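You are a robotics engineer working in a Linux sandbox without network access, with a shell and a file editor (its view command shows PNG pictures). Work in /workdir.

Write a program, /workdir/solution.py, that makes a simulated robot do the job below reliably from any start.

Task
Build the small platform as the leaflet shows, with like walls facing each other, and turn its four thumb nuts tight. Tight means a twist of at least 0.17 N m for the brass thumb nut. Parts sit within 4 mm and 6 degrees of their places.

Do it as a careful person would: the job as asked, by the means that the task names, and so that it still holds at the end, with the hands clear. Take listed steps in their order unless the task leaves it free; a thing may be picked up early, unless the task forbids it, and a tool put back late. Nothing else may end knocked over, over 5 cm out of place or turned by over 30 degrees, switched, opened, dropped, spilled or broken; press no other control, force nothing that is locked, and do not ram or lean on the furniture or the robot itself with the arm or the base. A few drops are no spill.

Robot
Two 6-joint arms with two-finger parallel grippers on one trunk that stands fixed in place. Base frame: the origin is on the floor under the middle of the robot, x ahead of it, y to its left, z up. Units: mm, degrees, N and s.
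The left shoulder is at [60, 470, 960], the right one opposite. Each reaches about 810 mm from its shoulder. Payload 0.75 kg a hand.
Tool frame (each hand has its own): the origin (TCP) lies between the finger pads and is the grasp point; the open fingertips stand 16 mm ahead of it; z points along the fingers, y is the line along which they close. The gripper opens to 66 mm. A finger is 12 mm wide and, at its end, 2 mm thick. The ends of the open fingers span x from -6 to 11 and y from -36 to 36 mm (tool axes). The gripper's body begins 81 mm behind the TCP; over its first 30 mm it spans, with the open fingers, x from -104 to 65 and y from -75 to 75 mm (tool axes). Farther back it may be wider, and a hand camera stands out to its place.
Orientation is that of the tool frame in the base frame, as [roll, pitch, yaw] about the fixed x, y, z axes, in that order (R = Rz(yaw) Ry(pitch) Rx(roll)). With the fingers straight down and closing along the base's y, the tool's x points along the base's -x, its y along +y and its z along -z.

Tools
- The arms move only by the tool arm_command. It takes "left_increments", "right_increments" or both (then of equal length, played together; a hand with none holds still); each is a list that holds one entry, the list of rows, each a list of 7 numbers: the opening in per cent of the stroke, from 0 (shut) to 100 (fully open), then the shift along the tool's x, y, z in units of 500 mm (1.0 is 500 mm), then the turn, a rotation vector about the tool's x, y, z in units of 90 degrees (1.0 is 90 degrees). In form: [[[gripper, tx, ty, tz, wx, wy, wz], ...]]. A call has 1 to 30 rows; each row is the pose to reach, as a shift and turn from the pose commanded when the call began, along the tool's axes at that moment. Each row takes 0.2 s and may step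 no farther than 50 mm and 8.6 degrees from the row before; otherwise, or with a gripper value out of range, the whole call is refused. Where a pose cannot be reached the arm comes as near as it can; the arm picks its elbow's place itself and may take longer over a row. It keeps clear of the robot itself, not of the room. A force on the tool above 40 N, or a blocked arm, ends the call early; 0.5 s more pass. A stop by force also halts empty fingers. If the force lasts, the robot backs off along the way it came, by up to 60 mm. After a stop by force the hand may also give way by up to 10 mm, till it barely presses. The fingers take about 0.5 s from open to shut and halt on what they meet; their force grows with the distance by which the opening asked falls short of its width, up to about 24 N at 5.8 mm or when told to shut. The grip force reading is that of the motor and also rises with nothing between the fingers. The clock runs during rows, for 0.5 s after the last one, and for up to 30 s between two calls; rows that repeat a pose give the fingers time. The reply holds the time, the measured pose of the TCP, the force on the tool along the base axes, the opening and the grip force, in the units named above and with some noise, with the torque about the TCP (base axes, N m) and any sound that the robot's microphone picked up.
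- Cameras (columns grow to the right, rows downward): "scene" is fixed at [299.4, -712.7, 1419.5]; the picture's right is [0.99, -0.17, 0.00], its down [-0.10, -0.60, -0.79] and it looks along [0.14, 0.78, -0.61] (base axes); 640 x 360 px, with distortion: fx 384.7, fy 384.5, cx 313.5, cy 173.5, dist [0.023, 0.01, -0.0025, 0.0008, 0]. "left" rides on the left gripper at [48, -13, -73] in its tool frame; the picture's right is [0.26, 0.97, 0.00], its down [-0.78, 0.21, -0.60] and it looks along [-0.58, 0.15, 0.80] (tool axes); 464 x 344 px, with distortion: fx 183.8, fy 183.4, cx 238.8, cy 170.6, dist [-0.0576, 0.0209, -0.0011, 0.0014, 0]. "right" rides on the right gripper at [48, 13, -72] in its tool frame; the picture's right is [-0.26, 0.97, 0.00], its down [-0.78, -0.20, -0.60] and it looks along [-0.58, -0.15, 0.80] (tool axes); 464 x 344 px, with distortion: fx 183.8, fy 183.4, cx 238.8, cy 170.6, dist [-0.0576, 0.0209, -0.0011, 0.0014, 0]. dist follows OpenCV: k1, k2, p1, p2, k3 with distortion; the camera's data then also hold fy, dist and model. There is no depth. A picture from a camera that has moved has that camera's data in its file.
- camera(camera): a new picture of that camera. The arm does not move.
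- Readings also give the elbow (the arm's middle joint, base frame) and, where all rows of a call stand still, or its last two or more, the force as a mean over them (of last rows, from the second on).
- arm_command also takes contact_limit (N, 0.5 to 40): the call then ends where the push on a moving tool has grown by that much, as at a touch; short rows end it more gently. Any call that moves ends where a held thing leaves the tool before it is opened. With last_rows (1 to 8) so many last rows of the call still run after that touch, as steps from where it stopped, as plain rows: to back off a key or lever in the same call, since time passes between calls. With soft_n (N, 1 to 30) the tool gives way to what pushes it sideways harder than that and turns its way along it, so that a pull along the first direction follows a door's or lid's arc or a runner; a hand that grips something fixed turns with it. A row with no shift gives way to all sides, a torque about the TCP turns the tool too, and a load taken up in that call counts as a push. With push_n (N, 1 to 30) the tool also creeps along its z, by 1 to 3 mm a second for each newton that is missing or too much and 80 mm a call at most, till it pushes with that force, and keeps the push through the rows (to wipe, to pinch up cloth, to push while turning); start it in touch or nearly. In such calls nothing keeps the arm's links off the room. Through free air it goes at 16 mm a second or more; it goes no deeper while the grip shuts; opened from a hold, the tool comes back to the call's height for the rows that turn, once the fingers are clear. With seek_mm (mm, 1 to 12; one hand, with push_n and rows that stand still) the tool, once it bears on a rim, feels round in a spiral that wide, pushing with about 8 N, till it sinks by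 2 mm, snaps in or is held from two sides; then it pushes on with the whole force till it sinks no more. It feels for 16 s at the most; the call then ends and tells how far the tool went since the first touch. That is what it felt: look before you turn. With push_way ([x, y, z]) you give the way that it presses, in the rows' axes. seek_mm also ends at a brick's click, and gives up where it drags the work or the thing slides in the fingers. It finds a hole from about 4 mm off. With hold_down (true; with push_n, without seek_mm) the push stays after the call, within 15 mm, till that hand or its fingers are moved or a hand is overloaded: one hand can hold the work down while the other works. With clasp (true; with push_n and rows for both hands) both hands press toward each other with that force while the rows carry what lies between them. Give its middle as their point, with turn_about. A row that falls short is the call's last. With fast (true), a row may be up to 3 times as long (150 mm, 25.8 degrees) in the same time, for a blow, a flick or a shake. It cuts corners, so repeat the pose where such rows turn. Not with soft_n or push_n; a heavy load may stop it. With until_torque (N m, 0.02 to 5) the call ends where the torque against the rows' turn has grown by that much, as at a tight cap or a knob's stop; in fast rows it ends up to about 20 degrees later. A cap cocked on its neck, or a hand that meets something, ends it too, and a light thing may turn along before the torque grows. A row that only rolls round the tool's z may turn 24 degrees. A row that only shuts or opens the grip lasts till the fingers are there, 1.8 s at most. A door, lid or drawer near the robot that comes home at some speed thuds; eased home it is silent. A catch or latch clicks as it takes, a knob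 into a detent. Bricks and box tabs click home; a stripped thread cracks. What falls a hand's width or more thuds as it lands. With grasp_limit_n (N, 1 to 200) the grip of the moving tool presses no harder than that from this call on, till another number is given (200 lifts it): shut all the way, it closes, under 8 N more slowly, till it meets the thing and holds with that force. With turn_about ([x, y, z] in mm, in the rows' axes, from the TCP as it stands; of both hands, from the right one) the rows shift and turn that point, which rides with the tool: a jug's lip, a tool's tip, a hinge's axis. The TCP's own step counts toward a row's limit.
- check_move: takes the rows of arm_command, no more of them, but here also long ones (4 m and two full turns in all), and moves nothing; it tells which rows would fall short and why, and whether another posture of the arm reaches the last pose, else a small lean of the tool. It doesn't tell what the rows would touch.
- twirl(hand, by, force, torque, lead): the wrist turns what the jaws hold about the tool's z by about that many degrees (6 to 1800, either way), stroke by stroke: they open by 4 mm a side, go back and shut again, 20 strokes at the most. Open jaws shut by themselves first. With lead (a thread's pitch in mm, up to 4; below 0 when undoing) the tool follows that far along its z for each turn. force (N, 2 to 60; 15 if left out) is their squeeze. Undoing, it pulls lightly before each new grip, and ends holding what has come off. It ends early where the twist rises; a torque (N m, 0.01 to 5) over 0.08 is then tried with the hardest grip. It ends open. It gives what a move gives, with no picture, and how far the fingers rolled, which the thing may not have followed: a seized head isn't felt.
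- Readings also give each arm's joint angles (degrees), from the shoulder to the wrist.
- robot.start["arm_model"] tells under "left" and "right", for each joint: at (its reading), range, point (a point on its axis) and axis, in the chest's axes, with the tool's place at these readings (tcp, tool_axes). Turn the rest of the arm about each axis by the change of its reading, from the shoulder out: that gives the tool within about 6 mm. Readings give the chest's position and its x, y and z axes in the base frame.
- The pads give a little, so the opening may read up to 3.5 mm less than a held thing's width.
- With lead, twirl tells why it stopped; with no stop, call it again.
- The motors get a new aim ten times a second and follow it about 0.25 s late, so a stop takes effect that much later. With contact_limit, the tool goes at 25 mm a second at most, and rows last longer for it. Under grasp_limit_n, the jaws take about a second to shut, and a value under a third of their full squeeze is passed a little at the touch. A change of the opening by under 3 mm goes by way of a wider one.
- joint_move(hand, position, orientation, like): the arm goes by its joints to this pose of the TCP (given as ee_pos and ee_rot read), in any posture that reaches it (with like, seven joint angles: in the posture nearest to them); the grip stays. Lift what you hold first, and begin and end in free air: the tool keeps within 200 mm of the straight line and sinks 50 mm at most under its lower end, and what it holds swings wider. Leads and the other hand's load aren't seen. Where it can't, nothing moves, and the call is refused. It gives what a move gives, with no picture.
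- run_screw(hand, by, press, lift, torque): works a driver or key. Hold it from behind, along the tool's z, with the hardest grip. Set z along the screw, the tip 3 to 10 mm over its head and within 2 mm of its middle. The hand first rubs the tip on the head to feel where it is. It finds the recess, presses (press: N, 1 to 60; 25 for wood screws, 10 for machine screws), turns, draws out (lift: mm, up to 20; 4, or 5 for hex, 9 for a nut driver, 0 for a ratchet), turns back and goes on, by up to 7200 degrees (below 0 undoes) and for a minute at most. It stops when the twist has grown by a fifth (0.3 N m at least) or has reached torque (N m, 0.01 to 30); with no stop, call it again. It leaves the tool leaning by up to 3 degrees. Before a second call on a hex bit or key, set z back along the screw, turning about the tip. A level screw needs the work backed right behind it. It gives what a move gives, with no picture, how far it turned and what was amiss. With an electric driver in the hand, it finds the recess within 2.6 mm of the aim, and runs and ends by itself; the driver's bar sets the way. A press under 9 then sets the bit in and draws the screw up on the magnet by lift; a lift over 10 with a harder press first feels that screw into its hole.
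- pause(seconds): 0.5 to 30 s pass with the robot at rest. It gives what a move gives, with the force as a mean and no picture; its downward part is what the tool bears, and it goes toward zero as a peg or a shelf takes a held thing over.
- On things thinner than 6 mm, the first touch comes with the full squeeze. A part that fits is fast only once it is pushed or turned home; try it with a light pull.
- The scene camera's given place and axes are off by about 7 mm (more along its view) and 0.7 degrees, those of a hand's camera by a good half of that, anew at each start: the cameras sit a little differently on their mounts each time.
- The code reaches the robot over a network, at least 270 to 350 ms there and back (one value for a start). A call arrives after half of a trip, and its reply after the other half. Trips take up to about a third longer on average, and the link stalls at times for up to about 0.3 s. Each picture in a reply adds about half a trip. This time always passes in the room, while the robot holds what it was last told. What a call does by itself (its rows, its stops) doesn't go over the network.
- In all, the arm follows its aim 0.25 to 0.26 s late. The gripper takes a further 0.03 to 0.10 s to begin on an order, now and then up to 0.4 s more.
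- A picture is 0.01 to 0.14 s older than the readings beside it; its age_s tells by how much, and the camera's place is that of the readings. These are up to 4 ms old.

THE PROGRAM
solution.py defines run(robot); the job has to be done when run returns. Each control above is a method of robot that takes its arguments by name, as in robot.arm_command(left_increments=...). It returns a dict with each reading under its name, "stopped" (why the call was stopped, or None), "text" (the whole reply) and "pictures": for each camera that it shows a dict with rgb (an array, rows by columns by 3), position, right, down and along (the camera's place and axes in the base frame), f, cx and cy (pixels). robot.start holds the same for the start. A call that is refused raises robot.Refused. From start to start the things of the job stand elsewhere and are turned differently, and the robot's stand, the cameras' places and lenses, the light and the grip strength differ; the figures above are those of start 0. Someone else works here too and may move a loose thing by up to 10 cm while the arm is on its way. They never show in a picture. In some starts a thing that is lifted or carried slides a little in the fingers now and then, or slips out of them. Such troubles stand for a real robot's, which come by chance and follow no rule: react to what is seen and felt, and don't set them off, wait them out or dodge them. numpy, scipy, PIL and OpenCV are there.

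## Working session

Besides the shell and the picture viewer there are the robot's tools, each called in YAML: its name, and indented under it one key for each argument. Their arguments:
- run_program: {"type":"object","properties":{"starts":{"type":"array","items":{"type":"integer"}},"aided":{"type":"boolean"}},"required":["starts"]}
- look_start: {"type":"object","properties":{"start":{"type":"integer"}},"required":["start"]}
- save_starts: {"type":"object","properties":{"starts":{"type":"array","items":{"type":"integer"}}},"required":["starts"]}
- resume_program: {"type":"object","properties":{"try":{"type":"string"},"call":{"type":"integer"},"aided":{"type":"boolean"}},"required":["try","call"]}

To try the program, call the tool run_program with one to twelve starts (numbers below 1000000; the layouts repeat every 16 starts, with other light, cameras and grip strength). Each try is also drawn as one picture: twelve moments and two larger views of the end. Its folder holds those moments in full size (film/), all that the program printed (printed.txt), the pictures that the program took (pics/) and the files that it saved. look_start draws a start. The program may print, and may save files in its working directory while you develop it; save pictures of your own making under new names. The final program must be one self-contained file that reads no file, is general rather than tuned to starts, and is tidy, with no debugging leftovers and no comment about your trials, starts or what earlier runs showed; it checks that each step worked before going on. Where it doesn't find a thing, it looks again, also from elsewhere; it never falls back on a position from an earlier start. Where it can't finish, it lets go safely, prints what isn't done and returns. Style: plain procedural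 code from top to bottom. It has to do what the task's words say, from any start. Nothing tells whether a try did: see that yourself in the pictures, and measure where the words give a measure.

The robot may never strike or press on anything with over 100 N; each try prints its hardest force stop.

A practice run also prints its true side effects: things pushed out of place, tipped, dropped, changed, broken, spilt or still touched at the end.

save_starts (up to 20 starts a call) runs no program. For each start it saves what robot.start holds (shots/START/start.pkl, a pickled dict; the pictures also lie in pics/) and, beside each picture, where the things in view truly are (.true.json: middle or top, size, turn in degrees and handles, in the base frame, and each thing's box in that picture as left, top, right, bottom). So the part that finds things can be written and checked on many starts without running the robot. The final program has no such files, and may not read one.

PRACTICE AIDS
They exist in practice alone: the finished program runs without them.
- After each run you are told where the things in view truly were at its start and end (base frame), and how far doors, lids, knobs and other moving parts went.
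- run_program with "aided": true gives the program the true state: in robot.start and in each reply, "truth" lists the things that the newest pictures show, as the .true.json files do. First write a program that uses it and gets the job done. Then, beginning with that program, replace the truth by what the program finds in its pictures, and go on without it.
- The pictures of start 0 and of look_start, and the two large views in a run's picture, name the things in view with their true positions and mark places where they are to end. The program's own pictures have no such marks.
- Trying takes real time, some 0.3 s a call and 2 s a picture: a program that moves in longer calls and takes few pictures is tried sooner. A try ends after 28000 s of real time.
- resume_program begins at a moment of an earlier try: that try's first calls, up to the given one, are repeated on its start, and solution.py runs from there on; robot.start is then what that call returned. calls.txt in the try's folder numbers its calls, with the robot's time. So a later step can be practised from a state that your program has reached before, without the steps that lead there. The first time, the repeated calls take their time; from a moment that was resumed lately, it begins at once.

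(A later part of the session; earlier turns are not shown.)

```bash
cd /workdir; cat src/p1_geometry.py src/p2_motion.py src/p4_finding.py
```

```text
"""Builds the small platform: posts, white walls, black walls, top plate, thumb nuts.

The hand cameras find every part by fitting a model of its edges, and the same fits calibrate the
arms. The loose base is drawn to where the hands can work on it. Units: mm, radians, N.
"""
from contextlib import suppress
from itertools import product

import cv2
import numpy as np
from scipy.ndimage import median_filter, minimum_filter1d
from scipy.optimize import least_squares, linear_sum_assignment
from scipy.spatial.transform import Rotation
from scipy.stats import theilslopes

DEG = np.pi / 180
X, Y, Z = np.eye(3)

# ---------------------------------------------------------------- the kit

TABLE = 740.0
ROD_AT, ROD_TOP = 67.5, 129.0
BASE_TOP, POCKET_FLOOR = 14.0, 10.0
POST_TOP = POCKET_FLOOR + 100.0
PLATE_TOP = POST_TOP + 6.0
THREAD_TOP = PLATE_TOP + 6.0
CORNERS = np.array([[1, 1, 0], [-1, 1, 0], [-1, -1, 0], [1, -1, 0]], float)
# Half length, half width and height. A thing's origin is the middle of its underside.
SIZE = {"base": (90, 90, BASE_TOP), "post": (12.5, 12.5, 100), "panel": (60, 2.5, 95), "plate": (80, 80, 6),
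        "nut": (12, 12, 16), "rack": (50, 85, 30), "rest": (60, 60, 16), "rod": (3, 3, ROD_TOP),
        "platform": (86, 86, PLATE_TOP), "fingers": (0, 0, 0)}

# ---------------------------------------------------------------- the arms

SHOULDER = {"left": np.array([60.0, 470, 960]), "right": np.array([60.0, -470, 960])}
UPPER_ARM, FOREARM, HAND, ELBOW_BEND = 305.85, 300.0, 199.75, 11.23 * DEG
WRIST_REACH = 601.0
JOINT_LOW = np.array([-120, -60, 20, -100, 8, -166]) * DEG
JOINT_HIGH = np.array([120, 69.5, 165, 100, 118, 166]) * DEG
FINGERTIP, STROKE = 16.0, 66.2
STAND_FRONT, STAND_TOP, COLUMN_RADIUS = 170.0, 832.0, 80.0


class Trouble(Exception):
    """A step did not work out."""


# ---------------------------------------------------------------- poses

def turn(axis, angle):
    """Rotation matrix about a unit axis."""
    k = np.array([[0, -axis[2], axis[1]], [axis[2], 0, -axis[0]], [-axis[1], axis[0], 0]])
    return np.eye(3) + np.sin(angle) * k + (1 - np.cos(angle)) * k @ k


def unit(v):
    return v / (np.linalg.norm(v, axis=-1, keepdims=True) + 1e-12)


def from_rotvec(v):
    return turn(unit(v), np.linalg.norm(v))


def to_rotvec(R):
    return Rotation.from_matrix(R[:3, :3]).as_rotvec()


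def pose(R, p):
    T = np.eye(4)
    T[:3, :3], T[:3, 3] = R, p
    return T


def flat(x, y, yaw=0.0, z=TABLE):
    return pose(turn(Z, yaw), [x, y, z])


def inverse(T):
    return pose(T[:3, :3].T, -T[:3, 3] @ T[:3, :3])


def apply(T, points):
    return np.asarray(points) @ T[:3, :3].T + T[:3, 3]


def shifted(T, by):
    return pose(T[:3, :3], T[:3, 3] + by)


def twisted(T, twist, pivot=(0, 0, 0)):
    """T shifted by twist[:3] and turned by twist[3:] about a point given in its own frame."""
    R, point = from_rotvec(twist[3:]), apply(T, pivot)
    return pose(R, point + twist[:3] - R @ point) @ T


def yaw_of(T):
    return np.arctan2(T[1, 0], T[0, 0])


def lean_of(T):
    """Angle between a frame's z axis and the plumb line."""
    return np.arccos(min(1.0, abs(T[2, 2])))


def wrap(angle, period=2 * np.pi):
    return (angle + period / 2) % period - period / 2


# ---------------------------------------------------------------- kinematics

def forward(shoulder, q):
    waist = turn(Z, q[0])
    elbow = shoulder + waist @ turn(Y, q[1] + ELBOW_BEND) @ Z * UPPER_ARM
    forearm = waist @ turn(Y, q[1] + q[2])
    R = forearm @ turn(Z, q[3]) @ turn(Y, q[4]) @ turn(Z, q[5])
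    return pose(R, elbow + forearm[:, 2] * FOREARM + R[:, 2] * HAND)


def backward(shoulder, T):
    """Joint angles for a tool pose; out of reach, those of the stretched arm."""
    wrist = T[:3, 3] - T[:3, 2] * HAND - shoulder
    waist = np.arctan2(wrist[1], wrist[0])
    elbow = np.arccos(np.clip((wrist @ wrist - UPPER_ARM ** 2 - FOREARM ** 2) / (2 * UPPER_ARM * FOREARM), -1, 1))
    upper = (np.arctan2(np.hypot(wrist[0], wrist[1]), wrist[2])
             - np.arctan2(FOREARM * np.sin(elbow), UPPER_ARM + FOREARM * np.cos(elbow)))
    M = (turn(Z, waist) @ turn(Y, upper + elbow)).T @ T[:3, :3]
    return np.array([waist, upper - ELBOW_BEND, elbow + ELBOW_BEND, np.arctan2(M[1, 2], M[0, 2]),
                     np.arccos(np.clip(M[2, 2], -1, 1)), np.arctan2(M[2, 1], -M[2, 0])])


def tool_at(arm, q=None):
    """Where the tool truly is at these joint readings, or at the present ones."""
    return pose(arm["tilt"], arm["shoulder"]) @ forward(Z * 0, (arm["q"] if q is None else q) + arm["offsets"])


def joints_for(arm, T):
    """The joint readings at which the tool truly is at T."""
    return backward(Z * 0, inverse(pose(arm["tilt"], arm["shoulder"])) @ T) - arm["offsets"]


def reachable(arm, T):
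    q = joints_for(arm, T)
    return bool(np.all((q > JOINT_LOW) & (q < JOINT_HIGH)))


def stretch(arm, T):
    """How far the wrist is from the shoulder."""
    return np.linalg.norm(apply(T, -Z * HAND) - arm["shoulder"])


def pointing(heading, tilt=0.0, roll=0.0):
    """Tool axes with the fingers down, swung out by tilt towards heading; the camera is on the near side."""
    return turn(Z, heading) @ turn(Y, np.pi - tilt) @ turn(Z, roll)


def heading_to(arm, point):
    return np.arctan2(point[1] - arm["shoulder"][1], point[0] - arm["shoulder"][0])


def hand_on(arm, point, pad, roll=0.0):
    """The most upright tool pose that brings a point of the pads to a point in the room."""
    for tilt in range(60):
        R = pointing(heading_to(arm, point), tilt * DEG, roll)
        if stretch(arm, pose(R, point - R @ pad)) < WRIST_REACH:
            break
    return pose(R, point - R @ pad)


def around_shoulder(arm, inward, radius, z, tilt=0.0, roll=0.0):
    """A tool pose given by its bearing from the shoulder, counted towards the other arm."""
    heading = inward * arm["side"]
    place = arm["shoulder"] * [1, 1, 0] + turn(Z, heading) @ X * radius + Z * z
    return pose(pointing(heading, tilt, roll), place)


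# ---------------------------------------------------------------- moving a soft arm

# How far each joint's aim must lead before friction lets the joint follow.
FRICTION = np.array([0.25, 0.58, 0.4, 0.15, 0.15, 0.3]) * DEG
SHAKEN_FRICTION = FRICTION * [1, 0.6, 0.5, 1, 1, 1]
FIRM_TOUCH = 14.0


def new_arm(robot, name):
    side = 1 if name == "right" else -1
    axes = np.array([[-0.256 * side, 0.967, 0], [-0.7755, -0.2052 * side, -0.597], [-0.577, -0.1527 * side, 0.802]])
    arm = {"robot": robot, "name": name, "side": side, "shoulder": SHOULDER[name].copy(), "offsets": np.zeros(6),
           "mount": pose(Rotation.from_matrix(axes.T).as_matrix(), [48, 13 * side, -72]),
           "tilt": np.eye(3), "opening": STROKE, "held": None, "grip": None, "aim": None, "barred": []}
    order(arm, "pause", seconds=0.5)
    relax(arm)
    return arm


def order(arm, control, **arguments):
    """Calls one of the robot's controls and notes the readings; tells why the call was stopped, if it was."""
    try:
        reply = getattr(arm["robot"], control)(**arguments)
    except arm["robot"].Refused as refusal:
        raise Trouble(f"the robot refused: {refusal}") from refusal
    take_readings(arm, reply)
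    return reply["stopped"]


def take_readings(arm, reply):
    """Notes a reply's readings; the finer position reading polishes the joint angles."""
    name, side = arm["name"], arm["side"]
    q = np.delete(reply[name + "_joint angles"], 2) * [side, 1, 1, side, 1, side] * DEG
    place = forward(SHOULDER[name], q)[:3, 3]
    J = np.array([forward(SHOULDER[name], q + step)[:3, 3] - place for step in np.eye(6) * 0.01 * DEG]).T * 100
    arm["q"] = q + np.linalg.solve(J.T @ J + np.eye(6), J.T @ (reply[name + "_ee_pos"] - place)) * DEG
    arm["gap"] = reply[name + "_finger_gap"]
    arm["force"] = np.array(reply[name + "_wrist_force"])
    arm["torque"] = np.array(reply[name + "_ft_torque"])
    if arm["held"]:
        arm["held"]["T"] = tool_at(arm) @ arm["grip"]


def aim_for(arm, q):
    """The aim under which the joints, sagging but without friction, would rest at q."""
    fore = np.sin(q[1] + q[2])
    outward = forward(arm["shoulder"], q)[:3, 2] @ turn(Z, q[0])[:, 0]
    sag = np.array([0, 0.9 * np.sin(q[1] + ELBOW_BEND) + 0.65 * fore, 0.58 * fore + 0.35 * outward, 0, 0, 0]) * DEG
    return q - sag


def relax(arm):
    """Aims the arm at where it is, which also makes its aim known again after a call that set its own."""
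    arm["aim"] = aim_for(arm, arm["q"])
    T = forward(SHOULDER[arm["name"]], arm["aim"])
    like = np.insert(arm["aim"] * [arm["side"], 1, 1, arm["side"], 1, arm["side"]] / DEG, 2, 0)
    angles = Rotation.from_matrix(T[:3, :3]).as_euler("xyz", degrees=True)
    order(arm, "joint_move", hand=arm["name"], position=T[:3, 3].tolist(), orientation=angles.tolist(),
          like=like.tolist())


def send(arm, aims, gently=False):
    """Plays joint aims, one a row. A gentle move ends quietly at a firm touch."""
    shoulder, percent = SHOULDER[arm["name"]], float(np.clip(100 * arm["opening"] / STROKE, 0, 100))
    for first in range(0, len(aims), 30):
        chunk, back = aims[first:first + 30], inverse(forward(shoulder, arm["aim"]))
        steps = [back @ forward(shoulder, aim) for aim in chunk]
        rows = [[percent] + (step[:3, 3] / 500).tolist() + (to_rotvec(step) / (90 * DEG)).tolist() for step in steps]
        limit = {"contact_limit": FIRM_TOUCH} if gently else {}
        stop = order(arm, "arm_command", **{arm["name"] + "_increments": [rows]}, **limit)
        arm["aim"] = chunk[-1]
        if stop:
            relax(arm)
            if gently:
                return
            raise Trouble(f"the {arm['name']} arm was stopped: {stop}")


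def follow(arm, path, gently=False, friction=FRICTION):
    """Leads the joints along a path of readings, each aim ahead by the friction of the joints that move."""
    path, lead, aims = np.array([arm["q"]] + list(path)), np.zeros(6), []
    for before, q in zip(path, path[1:]):
        lead = np.clip(lead + (q - before) / (0.1 * DEG), -1, 1)
        aims.append(aim_for(arm, q) + friction * lead)
    send(arm, in_short_rows(arm, aims) + aims[-1:], gently)


def in_short_rows(arm, aims):
    """The aims, with more put in between wherever a step is longer than a row may be."""
    rows = [arm["aim"]]
    for aim in aims:
        last = rows[-1]
        step = inverse(forward(arm["shoulder"], last)) @ forward(arm["shoulder"], aim)
        count = 1 + int(max(np.linalg.norm(step[:3, 3]) / 47, np.linalg.norm(to_rotvec(step)) / (8.3 * DEG)))
        rows += list(np.linspace(last, aim, count + 1)[1:])
    return rows[1:]


def line(arm, start, end, pace):
    """Joint path for a straight tool path, pace mm a row."""
    shift, rotvec = end[:3, 3] - start[:3, 3], to_rotvec(end[:3, :3] @ start[:3, :3].T)
    count = 1 + int(max(np.linalg.norm(shift) / pace, np.linalg.norm(rotvec) / (6 * DEG)))
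    return [joints_for(arm, twisted(start, np.r_[shift, rotvec] * k / count)) for k in range(1, count + 1)]


def arc(arm, start, end):
    """Joint path straight between two postures, easing into its end."""
    probes = [tool_at(arm, q) for q in np.linspace(start, end, 9)]
    steps = [inverse(a) @ b for a, b in zip(probes, probes[1:])]
    count = 1 + int(8 * max(max(np.linalg.norm(s[:3, 3]) / 40, np.linalg.norm(to_rotvec(s)) / (7.5 * DEG))
                            for s in steps))
    return [start + (end - start) * k / count for k in list(range(1, count)) + [count - 0.3, count]]


def move(arm, T, pace=15.0):
    follow(arm, line(arm, tool_at(arm), T, pace))


def lower(arm, T):
    follow(arm, line(arm, tool_at(arm), T, 4), gently=True)


def circle_to(arm, T, point, radius, turns):
    """Goes slowly to T while waist and wrist swing a point that rides with the tool round in small circles."""
    start, end, swinging = arm["q"], joints_for(arm, T), np.eye(6)[[0, 4]] * DEG
    reach = [(apply(tool_at(arm, end + step), point) - apply(T, point))[:2] for step in swinging]
    path = []
    for phase in np.linspace(0, 1, 7 * turns + 1)[1:]:
        swing = turn(Z, 2 * np.pi * turns * phase)[:2, 0] * radius * min(1, 2 * turns * min(phase, 1 - phase))
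        path.append(start + (end - start) * phase + swing @ np.linalg.inv(reach) @ swinging)
    follow(arm, path, gently=True, friction=SHAKEN_FRICTION)


def roll_by(arm, angle):
    """Turns the last joint alone."""
    steps = np.linspace(0, angle, 2 + int(abs(angle) / (23 * DEG)))[1:]
    send(arm, [arm["aim"] + np.eye(6)[5] * step for step in steps])


def open_to(arm, gap):
    arm["opening"] = gap
    send(arm, in_short_rows(arm, [aim_for(arm, arm["q"])] * 2))


# ---------------------------------------------------------------- finding things

CELL = 4.0
GRID = np.stack(np.meshgrid(np.arange(150, 900, CELL), np.arange(-660, 660, CELL), TABLE, indexing="ij"), -1)[:, :, 0]


def seen_from_above(shots, cue, heights):
    """A map over the table of how much what stands at these heights shows a cue: a colour, or edges that run
    in a direction."""
    total, weight = 0, 0.02 if isinstance(cue, str) else 2 * len(heights)
    for shot in shots:
        for height in heights:
            seen = np.float32(apply(inverse(shot["T"]), GRID + Z * height))
            pixels = to_pixels(shot, seen)
            nearness = sample(shot["free"], pixels) * 400 ** 2 / np.sum(seen ** 2, 2)
            if isinstance(cue, str):
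                total += nearness * sample(shot["colours"][cue], pixels)
            else:
                along = to_pixels(shot, seen + np.float32(cue @ shot["T"][:3, :3])) - pixels
                total += nearness * 10 * edge_clarity(shot, pixels, along)
            weight += nearness
    return total / weight


def likely_places(plan, half_x, half_y, yaws, count):
    """Scores and poses at which a rectangle stands out best from its surroundings in a map."""
    rim = np.interp(min(half_x, half_y), [12, 16], [10, 24])
    span = int((np.hypot(half_x, half_y) + rim) / CELL)
    cells = lattice((span, span, 0), 1).reshape(2 * span + 1, -1, 3) * CELL
    scores = []
    for yaw in yaws:
        outside = np.max(abs(cells @ turn(Z, yaw))[..., :2] - [half_x, half_y], 2)
        inner, outer = outside < 0, (outside > 2) & (outside < rim)
        scores.append(cv2.filter2D(plan, -1, inner / inner.sum() - outer / outer.sum()))
    best, places = np.max(scores, 0), []
    for _ in range(count):
        cell = np.unravel_index(np.argmax(best), best.shape)
        places.append((best[cell], flat(*GRID[cell][:2], yaws[np.argmax([score[cell] for score in scores])])))
        best[np.linalg.norm(GRID - GRID[cell], axis=2) < min(half_x, half_y) + 12] = -2
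    return places


def likely_stripes(shots, half_x, half_y, height, count):
    """Scores and poses at which a rectangle at this height is fullest of edges along its length."""
    places = []
    for yaw in np.arange(0, 180, 15) * DEG:
        places += likely_places(seen_from_above(shots, turn(Z, yaw) @ X, [height]), half_x, half_y, [yaw], count)
    return sorted(places, key=lambda place: -place[0])[:count]


def resting_poses(kind, T):
    """The ways in which a nut or a post may rest at a place, upright first."""
    return [T, T @ upside_down(kind)] + [T @ flat(0, 0, yaw * DEG, 0) @ on_its_side(kind) for yaw in range(0, 360, 30)]


def panel_poses(slot):
    """The ways in which a panel may come to rest at a slot of the rack: anywhere along it on its long or short edge,
    tipped over the rack's end, or on the rim, where it stands or leans on the next panel."""
    poses = []
    for x in range(-100, 101, 20):
        end = np.clip(x, -SIZE["rack"][0], SIZE["rack"][0])
        for posture, half in ((np.eye(4), 60), (on_its_side("panel"), 47.5)):
            pitch = np.sign(x - end) * 8 / (abs(x - end) + half)
            poses.append(pose(turn(Y, pitch), X * end) @ shifted(posture, X * (x - end)))
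        if x == end:
            poses += [pose(turn(X, lean * DEG), [x, 0, z]) for lean, z in ((0, 22), (29, 19), (-29, 19))]
    return [slot @ T for T in poses]


def hints(shots, kind):
    """Where things of a kind may stand or lie, likeliest first: poses to try, and how far off in mm and degrees
    these may be."""
    if kind == "plate":
        for _, T in likely_places(seen_from_above(shots, "red", [20]), 80, 80, np.arange(0, 90, 3) * DEG, 1):
            yield [T @ flat(0, 0, yaw * DEG, z) for yaw in (0, 90) for z in (SIZE["rest"][2], 0)], 12, 3
    elif kind == "rack":
        for _, T in likely_stripes(shots, 60, 63, 103, 4):
            yield [T], 48, 12
    elif kind == "post":
        for _, T in likely_places(seen_from_above(shots, Z, [15, 40, 65, 90]), 16, 16, [0], 20):
            yield [T], 14, 45
        for _, T in likely_stripes(shots, 50, 16, 25, 40):
            yield [T @ on_its_side(kind)], 14, 12
    else:
        for _, T in likely_places(seen_from_above(shots, "brass", [12]), 11, 11, [0], 12):
            yield resting_poses(kind, T), 6, 15


def refine(shots, thing, spread, widths, others):
    """Fits a thing's pose, free by spread along and about the room's axes; returns its edges' share of support."""
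    start, loose = thing["T"], np.flatnonzero(spread)

    def place(x):
        thing["T"] = twisted(start, np.eye(6)[:, loose] @ x, Z * thing["size"][2] / 2)

    return share(fit([(shot, thing) for shot in shots], place, np.array(spread)[loose], widths, others))


def best_shots(shots, thing, others, count):
    """The pictures that show the most of a thing, and the largest."""
    worth = [len(seen_edges(shot, thing, others)[0]) / np.linalg.norm(shot["T"][:3, 3] - middle_of(thing))
             for shot in shots]
    return [shots[k] for k in np.argsort(worth)[::-1][:count] if worth[k] > 0]


def pin_down(shots, thing, reach, yaw_range, others):
    """Seeks a resting thing near its present pose; returns its edges' share of support."""
    others = [other for other in others if other is not thing]
    shots = best_shots(shots, thing, others, 5)
    if not shots:
        return 0.0
    yaw_step = 2.5 / np.linalg.norm((apply(thing["T"], box_corners(thing)) - middle_of(thing))[:, :2], axis=1).max()
    shifts = lattice((reach, reach, 0), 1.5 if reach < 50 else 3)
    search(shots, thing, lattice((0, 0, yaw_range), yaw_step), shifts, others)
    return refine(shots, thing, [3, 3, 0, 0, 0, yaw_step * (yaw_range > 0)], (1.5, 1.0, 0.7), others)


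# ---------------------------------------------------------------- calibration

def calibrate_mount(arm, shots):
    """Finds the camera's place on the hand from where it sees the fingers."""
    shifts = []
    for shot in shots:
        tool = shot["fingers"]["T"]
        search([shot], shot["fingers"], [Z * 0], lattice((16, 16, 16), 2) @ tool[:3, :3].T, [])
        shifts.append((inverse(tool) @ shot["fingers"]["T"])[:3, 3])
    mount = shifted(arm["mount"], -np.median(shifts, 0))

    def place(twist):
        arm["mount"] = twisted(mount, twist, inverse(mount)[:3, 3])
        for each in shots:
            place_shot(each)

    tally = fit([(shot, shot["fingers"]) for shot in shots], place, np.repeat([5, DEG], 3), (4, 3, 2, 1.2, 0.8), [])
    for shot in shots:
        mask_fingers(shot)
    return share(tally)


def all_unknowns(arms, shots, things):
    """The place function and the spread for a fit of the arms' errors together with things on the table."""
    arm_spread = np.r_[np.array([1.5, 0.5, 0.5, 4, 4, 4, 0.5, 0.5]) * DEG, 6, 6, 3, 1, 1, 1, np.full(3, 0.5 * DEG)]
    before, poses = [dict(arm) for arm in arms], [thing["T"] for thing in things]

    def place(x):
        of_arms, of_things = np.split(x, [len(arm_spread) * len(arms)])
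        for arm, old, v in zip(arms, before, of_arms.reshape(len(arms), -1)):
            arm.update(offsets=old["offsets"] + v[:6], tilt=from_rotvec(np.r_[v[6:8], 0]) @ old["tilt"],
                       shoulder=old["shoulder"] + v[8:11], mount=twisted(old["mount"], v[11:]))
        for thing, T, v in zip(things, poses, of_things.reshape(-1, 3)):
            thing["T"] = twisted(T, np.r_[v[:2], 0, 0, 0, v[2]])
        for shot in shots:
            place_shot(shot)

    return place, np.r_[np.tile(arm_spread, len(arms)), np.tile([30, 30, 10 * DEG], len(things))]


def base_sightings(shots):
    """The pictures that show a grey square of the base's size, each with the square's pose."""
    sightings = []
    for shot in shots:
        plan = seen_from_above([shot], "grey", [BASE_TOP - 3])
        (score, T), = likely_places(plan, 91, 91, np.arange(0, 90, 6) * DEG, 1)
        if score > 1.2:
            sightings.append((shot, T))
    return sightings


def middlemost(poses):
    return min(poses, key=lambda T: sum(np.linalg.norm(T[:3, 3] - other[:3, 3]) for other in poses))


def calibrate_roughly(arms, shots, base):
    """Sets the arms' errors so that all pictures show the grey square in one place."""
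    sightings = base_sightings(shots)
    corners = CORNERS * 60 + Z * (BASE_TOP - 3)
    marks = []
    for shot, T in sightings:
        yaw = yaw_of(base["T"]) + wrap(yaw_of(T) - yaw_of(base["T"]), 90 * DEG)
        marks.append((shot, project(shot, apply(flat(*T[:2, 3], yaw), corners))))
    place, spread = all_unknowns(arms, shots, [base])

    def misses(u):
        place(u * spread)
        return np.concatenate([u] + [(project(shot, apply(base["T"], corners)) - at).ravel() / 4 for shot, at in marks])

    place(spread * least_squares(misses, np.zeros(len(spread)), loss="soft_l1", max_nfev=15).x)


def calibrate_finely(arms, shots, things, others, widths):
    pairs = [(shot, thing) for shot in shots for thing in things if len(seen_edges(shot, thing, others)[0]) > 25]
    fingers = [(shot, shot["fingers"]) for shot in shots]
    return fit(pairs + fingers, *all_unknowns(arms, shots, things), widths, others)[:len(pairs)]
```

```bash
cd /workdir; cat src/p6_handling.py src/p7_seating.py
```

```text
# ---------------------------------------------------------------- ways to grip

# The height at which a part is gripped, the point of the pads that takes it there, its width, and the opening
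# with which the fingers go round it. They close along the part's y.
GRIPS = {"post": (76, (3, 0, 6), 25, 48), "panel": (73, (3, 0, 6), 5, 22), "plate": (3, (3, 0, 8), 28, 44),
         "nut": (8, (3, 0, 12), 24, 44)}
# How far a part sinks from where it first meets the assembly to its seat.
ENTRY = {"post": ROD_TOP - POCKET_FLOOR, "panel": POST_TOP - BASE_TOP, "plate": ROD_TOP - POST_TOP,
         "nut": ROD_TOP - THREAD_TOP}
TURNS_ALIKE = {"post": 4, "panel": 2, "plate": 2, "nut": 12}
SEATS = {"post": [pose(np.eye(3), corner * ROD_AT + Z * POCKET_FLOOR) for corner in CORNERS],
         "panel": [flat(0, 0, k * 90 * DEG, BASE_TOP) @ flat(0, ROD_AT, 0, 0) for k in (0, 2, 1, 3)],
         "plate": [flat(0, 0, k * 90 * DEG, POST_TOP) for k in (1, 0)],
         "nut": [pose(np.eye(3), corner * ROD_AT + Z * THREAD_TOP) for corner in CORNERS]}
IMPOSSIBLE = 100.0


def new_grasp(kind, tilt, offset=0, higher=0, twist=0):
    """The tool's pose on a part: tilted about the closing line, off the part's middle, or askew on it."""
    height, pad = GRIPS[kind][:2]
    R = pointing(twist * DEG, tilt * DEG)
    return {"T": pose(R, Z * (height + higher) - X * offset - R @ pad),
            "cost": (tilt / 25) ** 2 + (tilt < 0) + (offset / 30) ** 2 + (higher / 8) ** 2 + abs(twist),
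            "seats": not twist and max(abs(tilt), abs(offset)) <= 40}


# A panel is taken off its middle, so that the camera sees its end, but no farther than the posts allow. Grasps
# that are askew, steeply tilted or at a corner serve to fetch a part from afar, or to stand it up again.
GRASPS = {"post": [new_grasp("post", tilt) for tilt in range(-50, 41, 10)]
          + [new_grasp("post", tilt, 0, 10, twist) for tilt in (50, 60, 70) for twist in range(-21, 22, 7)]
          + [new_grasp("post", 90, 0, -20)],
          "panel": [new_grasp("panel", *way)
                    for way in ((0, 28), (10, 16), (20, 24), (30, 22, 3), (40, 18, 8), (50, 32, 4),
                                (10, 46, 10), (10, 59, 10), (-10, -58, 10))],
          "plate": [new_grasp("plate", tilt, 0, higher) for tilt in range(0, 41, 10) for higher in (0, 6.5)],
          "nut": [new_grasp("nut", tilt) for tilt in (-130, -90, -40, -25, 0, 12, 24, 36, 50, 65, 90, 115, 140)]}


def alike(kind, T):
    """All poses in which a part fills the same room as in T."""
    flips = [np.eye(4)] if kind == "nut" else [np.eye(4), upside_down(kind)]
    return [T @ flip @ flat(0, 0, 2 * np.pi * k / TURNS_ALIKE[kind], 0)
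            for flip in flips for k in range(TURNS_ALIKE[kind])]


def toppled(part):
    return all(T[2, 2] < 0.9 for T in alike(part["kind"], part["T"]))


def obstacles(world, part):
    """What the hand must keep clear of at a part. The plate's rest is open under the windows."""
    return all_but(world, part, *of_kind(world, "rest") * (part["kind"] == "plate"))


def short_of(arm, T, by):
    """A pose on the hand's way to a grasp: from above or, where one finger goes under the part, along the fingers."""
    return shifted(T, -T[:3, 2] * by) if abs(T[2, 1]) > 0.4 else raised(arm, T, by)


def liftable(arm, T):
    """Whether the arm reaches a pose, and can rise from it over everything."""
    return stretch(arm, T) < WRIST_REACH and reachable(arm, T) and reachable(arm, raised(arm, T, 170))


def ways(world, arm, part, T, numbers, lift):
    """For each of these grasps by which the arm can lift the part from T: a cost, and the pose alike to use."""
    kind, others, best = part["kind"], obstacles(world, part), {}
    poses, (shut, opened) = alike(kind, T), GRIPS[kind][2:]
    for number in numbers:
        grasp, options = GRASPS[kind][number], []
        for same in poses:
            tool = same @ grasp["T"]
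            if tool[2, 2] > -0.3 or (abs(tool[2, 1]) > 0.4 and kind != "panel"):
                continue
            span = max(stretch(arm, tool), stretch(arm, shifted(tool, Z * lift)))
            if span < WRIST_REACH and liftable(arm, tool):
                q = joints_for(arm, tool) / DEG
                strain = (q[5] / 140) ** 4 + (q[3] / 60) ** 2 + 2 * ramp(span, 560, 600)
                rebuffs = sum(np.linalg.norm(apply(tool - barred, [0, 70, -80])) < 25 for barred in arm["barred"])
                options.append((grasp["cost"] + strain + 8 * rebuffs, same))
        for cost, same in sorted(options, key=lambda option: option[0]):
            if cost < best.get(number, [np.inf])[0]:
                room = min(hand_room(world, arm, short_of(arm, same @ grasp["T"], up), gap, others)
                           for up, gap in ((2, shut), (2, opened), (30, opened), (60, opened), (100, opened)))
                cost += 3 * ramp(room, 12, 2)
                if room > 1 and cost < best.get(number, [np.inf])[0]:
                    best[number] = cost, same
    return best


def ways_to_pick(world, arm, part):
    return ways(world, arm, part, part["T"], range(len(GRASPS[part["kind"]])), 35)


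def ways_to_seat(world, arm, part, seat):
    numbers = [number for number, grasp in enumerate(GRASPS[part["kind"]]) if grasp["seats"]]
    return ways(world, arm, part, world["base"]["T"] @ seat, numbers, ENTRY[part["kind"]] + 8)


# ---------------------------------------------------------------- picking and putting down

def miss(arm, T):
    """How far the tool, or the foot of what it holds, is from where T would have it."""
    point = arm["grip"][:3, 3] if arm["held"] else Z * 8
    return apply(tool_at(arm), point) - apply(T, point)


def nudge_to(arm, T, within):
    """Repeats short moves till the hand is close to T."""
    for _ in range(5):
        if np.linalg.norm(miss(arm, T) * [1, 1, 0.7]) < within:
            break
        lower(arm, T)
        log("  nudge", miss(arm, T))
    if np.linalg.norm(miss(arm, T)[:2]) > 6 or miss(arm, T)[2] > 6:
        arm["barred"].append(T)
        relax(arm)
        raise Trouble(f"something is in the {arm['name']} hand's way")


def has_hold(arm):
    return bool(arm["held"]) and arm["gap"] > 0.8 * GRIPS[arm["held"]["kind"]][2] - 2.5


def pinch_point(part, grip):
    """The point of a held part's middle plane at which the pads hold it."""
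    return apply(inverse(grip), GRIPS[part["kind"]][1]) * [1, 0, 1]


def fit_grip(shots, part, others, grip, widths):
    """Fits the held part's pose near this grip, once squared to the pads; returns the support and the grip found."""
    point = pinch_point(part, grip)
    grip = twisted(grip, np.r_[-apply(grip, point) * Y, np.cross(grip[:3, 1], Y) * np.sign(grip[1, 1])], point)
    pairs = [(shot, dict(part)) for shot in shots]

    def place(twist):
        for shot, copy in pairs:
            copy["T"] = shot["fingers"]["T"] @ twisted(grip, twist, point)

    tally = fit(pairs, place, np.array([2, 0.4, 2, 0.7 * DEG, 3 * DEG, 0.7 * DEG]), widths, others)
    unseen = np.maximum(part["expected"] - tally[:, 1:], 0)
    return share(tally + unseen * [0.45, 1]), inverse(shots[0]["fingers"]["T"]) @ pairs[0][1]["T"]


def check_grip(world, arm, *shots):
    """Measures how the part sits in the fingers, seeking wider if it has slid or turned there. In doubt it is taken
    to have moved the least."""
    kind, tool, others = arm["held"]["kind"], tool_at(arm), seated(world, "post")
    if not has_hold(arm):
        raise Trouble(f"the {kind} is not in the fingers")
    part = dict(arm["held"], edges=HELD_EDGES[kind])
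    part["expected"] = len(seen_edges(shots[-1], part, others)[0])
    if part["expected"] < 0.6 * len(seen_edges(shots[-1], part, [])[0]):
        return

    def merit(result):
        moved = [apply(result[1] - arm[known], box_corners(part)) for known in ("grip", "first grip")]
        return result[0] - 0.02 * np.sqrt(np.linalg.norm(moved, axis=2).mean(1).min())

    results = [fit_grip(shots, part, others, arm["grip"], (3, 2, 1.2, 0.8))]
    trace = [round(results[0][0], 2)]
    for enough, known, slips in ((0.88, arm["grip"], lattice((3, 3, 3), 3)),
                                 (0.8, arm["first grip"], lattice((4, 16, 16), 4) * [1, 1, 2] + Y * 12)):
        if max(results, key=merit)[0] < enough:
            guesses = [twisted(known, np.r_[X * aside - tool[2, :3] * down, Y * angle * DEG], pinch_point(part, known))
                       for aside, down, angle in slips]
            rough = sorted((fit_grip(shots, part, others, guess, (4, 2.5, 1.2)) for guess in guesses), key=merit)
            results += [fit_grip(shots, part, others, near, (2, 1.2, 0.8)) for _, near in rough[-4:]]
            trace.append(round(max(results, key=merit)[0], 2))
    support, grip = max(results, key=merit)
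    log("  grip", *trace, P(inverse(arm["grip"]) @ grip), "gap", arm["gap"], true_place(dict(part, T=tool @ grip)))
    arm["grip"], arm["held"]["T"] = grip, tool @ grip
    snap(shots[-1], [dict(part, T=tool @ grip)], others)
    if support < 0.4:
        raise Trouble(f"the {kind} is not in the fingers as it should be")


def take_hold(arm, part):
    open_to(arm, 0)
    arm["held"], part["home"], part["examined"] = part, part["T"], False
    arm["grip"] = arm["first grip"] = inverse(tool_at(arm)) @ part["T"]


def pick(world, arm, part, T, number):
    """Grips a part, which stands as in T, and lifts it a little."""
    kind, grasp = part["kind"], GRASPS[part["kind"]][number]["T"]
    part["T"], arm["opening"] = T, GRIPS[kind][3]
    travel(world, arm, short_of(arm, T @ grasp, np.interp(lean_of(T @ grasp) / DEG, [20, 45], [70, 45])))
    relax(arm)
    shot = take_shot(arm)
    support = confirm(world, [shot], part, 9)
    log("pick", kind, arm["name"], round(lean_of(grasp) / DEG), P(T), round(support, 2), P(inverse(T) @ part["T"]), true_place(part))
    snap(shot, [part], world["things"])
    if support < FAIR_FIT:
        part["T"], part["examined"] = T, False
        raise Trouble(f"the {kind} is not where it was")
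    goal = part["T"] @ grasp
    move(arm, short_of(arm, goal, 45))
    lower(arm, short_of(arm, goal, 2))
    nudge_to(arm, goal, 1.5)
    take_hold(arm, part)
    log("  shut", arm["gap"], miss(arm, goal))
    move(arm, raised(arm, goal, 35), 6)
    log("  lifted", miss(arm, goal))
    if miss(arm, goal)[2] < 15:
        lower(arm, goal)
        let_go(arm)
        raise Trouble(f"the {kind} does not come free")
    check_grip(world, arm, take_shot(arm))


def holding(arm, T, height=0.0):
    """The tool pose that holds the part as in T, or that much higher."""
    return shifted(T @ inverse(arm["grip"]), Z * height)


def height_over(arm, T):
    """How far the highest corner of the held part's foot is above where it would be in T."""
    foot = CORNERS * arm["held"]["size"]
    return np.max((apply(arm["held"]["T"], foot) - apply(T, foot))[:, 2])


def carry_over(world, arm, T, height):
    """Carries the held part to this height over T, and measures the grip against two backgrounds; returns the last
    picture."""
    goal = holding(arm, T)
    travel(world, arm, raised(arm, goal, height + 30))
    shots = [take_shot(arm)]
    move(arm, raised(arm, goal, height), 10)
    relax(arm)
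    shots.append(take_shot(arm))
    check_grip(world, arm, *shots)
    return shots[-1]


def ease_to(arm, T, height, radius, turns):
    circle_to(arm, holding(arm, T, height), arm["grip"][:3, 3], radius, turns)


def push_home(world, arm, T):
    """Lowers the part until it rests as in T, easing it on where it catches. Where the posts hold the hand up, a panel
    may be left to glide the last bit."""
    catches = 0
    while catches < 4:
        height = height_over(arm, T)
        goal = max(height - 30, 6) if height > 12 else -3
        lower(arm, holding(arm, T, goal))
        log("  down", round(goal), miss(arm, holding(arm, T)), arm["force"])
        if height_over(arm, T) > goal + 5:
            catches += 1
            check_grip(world, arm, take_shot(arm))
            ease_to(arm, T, height_over(arm, T) - 6, 2.5, 3)
            log("  ease", miss(arm, holding(arm, T)), arm["force"])
        if goal < 0:
            check_grip(world, arm, take_shot(arm))
            if height_over(arm, T) < 2.5 + catches * (5 if arm["held"]["kind"] == "panel" else 1):
                return
            catches += 0.5
    raise Trouble(f"the {arm['held']['kind']} does not go all the way down")


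def let_go(arm):
    kind, arm["held"] = arm["held"]["kind"], None
    open_to(arm, GRIPS[kind][3] - 4)
    move(arm, raised(arm, tool_at(arm), 70), 10)


def put_down(world, arm, T):
    part = arm["held"]
    carry_over(world, arm, T, 50)
    nudge_to(arm, holding(arm, T, 27), 2)
    if part["kind"] == "panel":
        ease_to(arm, T, 15, 2.5, 8)
    push_home(world, arm, T)
    let_go(arm)
    part["T"] = shifted(T, (part["T"] - T)[:3, 3] * [1, 1, 0])
    shot = take_shot(arm)
    support = confirm(world, [shot], part, 10)
    log("put", P(T), "stands", round(support, 2), P(inverse(T) @ part["T"]))
    snap(shot, [part], world["things"])
    if support < FAIR_FIT:
        raise Trouble(f"the {part['kind']} does not stand where it was put")

# ---------------------------------------------------------------- watching the assembly

def solid(world):
    return all_but(world, *of_kind(world, "rod"))


def assembly(world):
    """The base with all that is seated on it, as one thing."""
    edges = [moved_edges(part["edges"], part["seat"]) for part in seated(world, *SEATS)]
    return new_thing("base", world["base"]["T"], edges=np.vstack([EDGES["base"]] + edges))


def locate_base(world, arm):
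    """Measures where the assembly stands, seeking wider if it is not where it was; returns the pictures."""
    shots = []
    for views, reach, yaw_range in ((CLOSE_VIEWS[1:4], 9, 5), ([], 36, 20), (CLOSE_VIEWS[::5], 130, 45)):
        shots += look_at(world, arm, world["base"]["T"][:3, 3] + Z * 60, views)
        whole = assembly(world)
        pin_down(shots, whole, reach, yaw_range * DEG, solid(world))
        before = world["base"]["T"]
        put_base(world, whole["T"])
        support = refine(shots, whole, [2, 2, 0, 0, 0, DEG], (1.5, 1.0, 0.7), solid(world))
        log("locate", arm["name"], len(shots), round(support, 2), P(whole["T"]), "moved", P(inverse(before) @ whole["T"]), true_place(whole))
        if support > 0.55:
            put_base(world, whole["T"])
            return shots
        for shot in shots: snap(shot, [whole], solid(world))
        put_base(world, before)
    raise Trouble("the base is not to be seen")


def sight_base(world, shot):
    """Corrects the base's pose from a close picture, as far as that shows it."""
    whole = assembly(world)
    count = len(seen_edges(shot, whole, solid(world))[0])
    support = refine([shot], whole, [1, 1, 0, 0, 0, 0.4 * DEG], (2, 1.2, 0.8), solid(world))
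    log("  base", count, round(support, 2), P(inverse(world["base"]["T"]) @ whole["T"]))
    snap(shot, [whole], solid(world))
    if count > 60 and support < 0.35:
        raise Trouble("the base is not where it was")
    if count > 60 and support > 0.5:
        put_base(world, whole["T"])


def sits_in(world, shots, part, seat):
    """Whether the pictures show the part in this seat. If not, it counts as loose, where it fits best over the seat."""
    place = part["T"] = world["base"]["T"] @ seat
    others = [other for other in solid(world) if other is not part]
    search(shots, part, [Z * 0], lattice((0, 0, 11), 1) + Z * 10, others)
    support = refine(shots, part, [1, 1, 1, 0, 0, 0], (1.5, 1.0, 0.7), others)
    log("inspect", part["kind"], round(support, 2), (part["T"] - place)[:3, 3], true_place(part))
    if support < 0.5 or np.linalg.norm((part["T"] - place)[:3, 3]) > 3:
        for shot in shots: snap(shot, [part], others)
        part["seat"] = None
        return False
    part["T"], part["seat"] = place, seat
    return True


def inspect(world, arm, part):
    if not sits_in(world, locate_base(world, arm), part, part["seat"]):
        raise Trouble(f"a {part['kind']} does not sit in its place")


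# ---------------------------------------------------------------- seating a part

# Where a part is aimed, attempt by attempt, with x pointing away from the shoulder. Under pressure the soft arm lets
# it slide outward.
ASIDES = np.array([[-0.6, 0, 0], [-2, 0, 0], [-0.6, 0, 0], [-1, 1.8, 0], [-1, -1.8, 0], [1, 0, 0], [-3, 0, 0],
                   [0.5, 2, 0], [0.5, -2, 0]])


def hover(world, arm, seat):
    """Holds the part over its seat, and measures grip and base there; returns the part's pose where it will first
    meet the assembly."""
    entry = ENTRY[arm["held"]["kind"]]
    for _ in range(3):
        mouth = shifted(world["base"]["T"] @ seat, Z * entry)
        goal = holding(arm, mouth)
        sight_base(world, carry_over(world, arm, mouth, 28))
        if np.linalg.norm(apply(holding(arm, mouth) - goal, -Z * 100)) < 8:
            break
    return shifted(world["base"]["T"] @ seat, Z * entry)


def enter(world, arm, mouth):
    """Lowers the part onto rod or slots, circling, and checks in two stages that it sinks in."""
    kind = arm["held"]["kind"]
    if not reachable(arm, holding(arm, mouth, 4)):
        raise Trouble(f"the {kind} cannot be brought over its place")
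    move(arm, raised(arm, holding(arm, mouth), 24), 6)
    lower(arm, holding(arm, mouth, 5))
    nudge_to(arm, holding(arm, mouth, 4), 1.3)
    log("  over", miss(arm, holding(arm, mouth)), arm["force"])
    ease_to(arm, mouth, -6, 2.2, 8)
    log("  touch", miss(arm, holding(arm, mouth)), arm["force"])
    check_grip(world, arm, take_shot(arm))
    log("  first", round(height_over(arm, mouth), 1))
    depth = min(ENTRY[kind], 12)
    if height_over(arm, mouth) < -1:
        lower(arm, holding(arm, mouth, -depth - 2))
        check_grip(world, arm, take_shot(arm))
        log("  second", round(height_over(arm, mouth), 1), arm["force"])
    if height_over(arm, mouth) > -0.5 * depth:
        raise Trouble(f"the {kind} does not go in")


def seat_part(world, arm, seat):
    """Seats the part in the hand. If it does not go in, the other hand looks where the base is, and it is tried a
    little aside."""
    part = arm["held"]
    part["bound for"] = seat
    bearing = turn(Z, heading_to(arm, apply(world["base"]["T"], seat[:3, 3])))
    for attempt, aside in enumerate(ASIDES @ bearing.T):
        try:
            enter(world, arm, shifted(hover(world, arm, seat), aside))
            push_home(world, arm, world["base"]["T"] @ seat)
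            break
        except Trouble:
            log("TROUBLE in seat", sys.exc_info()[1])
            askew = np.linalg.norm(to_rotvec(inverse(arm["first grip"]) @ arm["grip"])) > 20 * DEG
            if attempt == len(ASIDES) - 1 or askew or not has_hold(arm):
                raise
            if attempt % 3 == 1:
                locate_base(world, nearest_free_arm(world, part["T"][:3, 3]))
    part["seat"] = seat
    let_go(arm)
    put_base(world, world["base"]["T"])
    inspect(world, arm, part)
```

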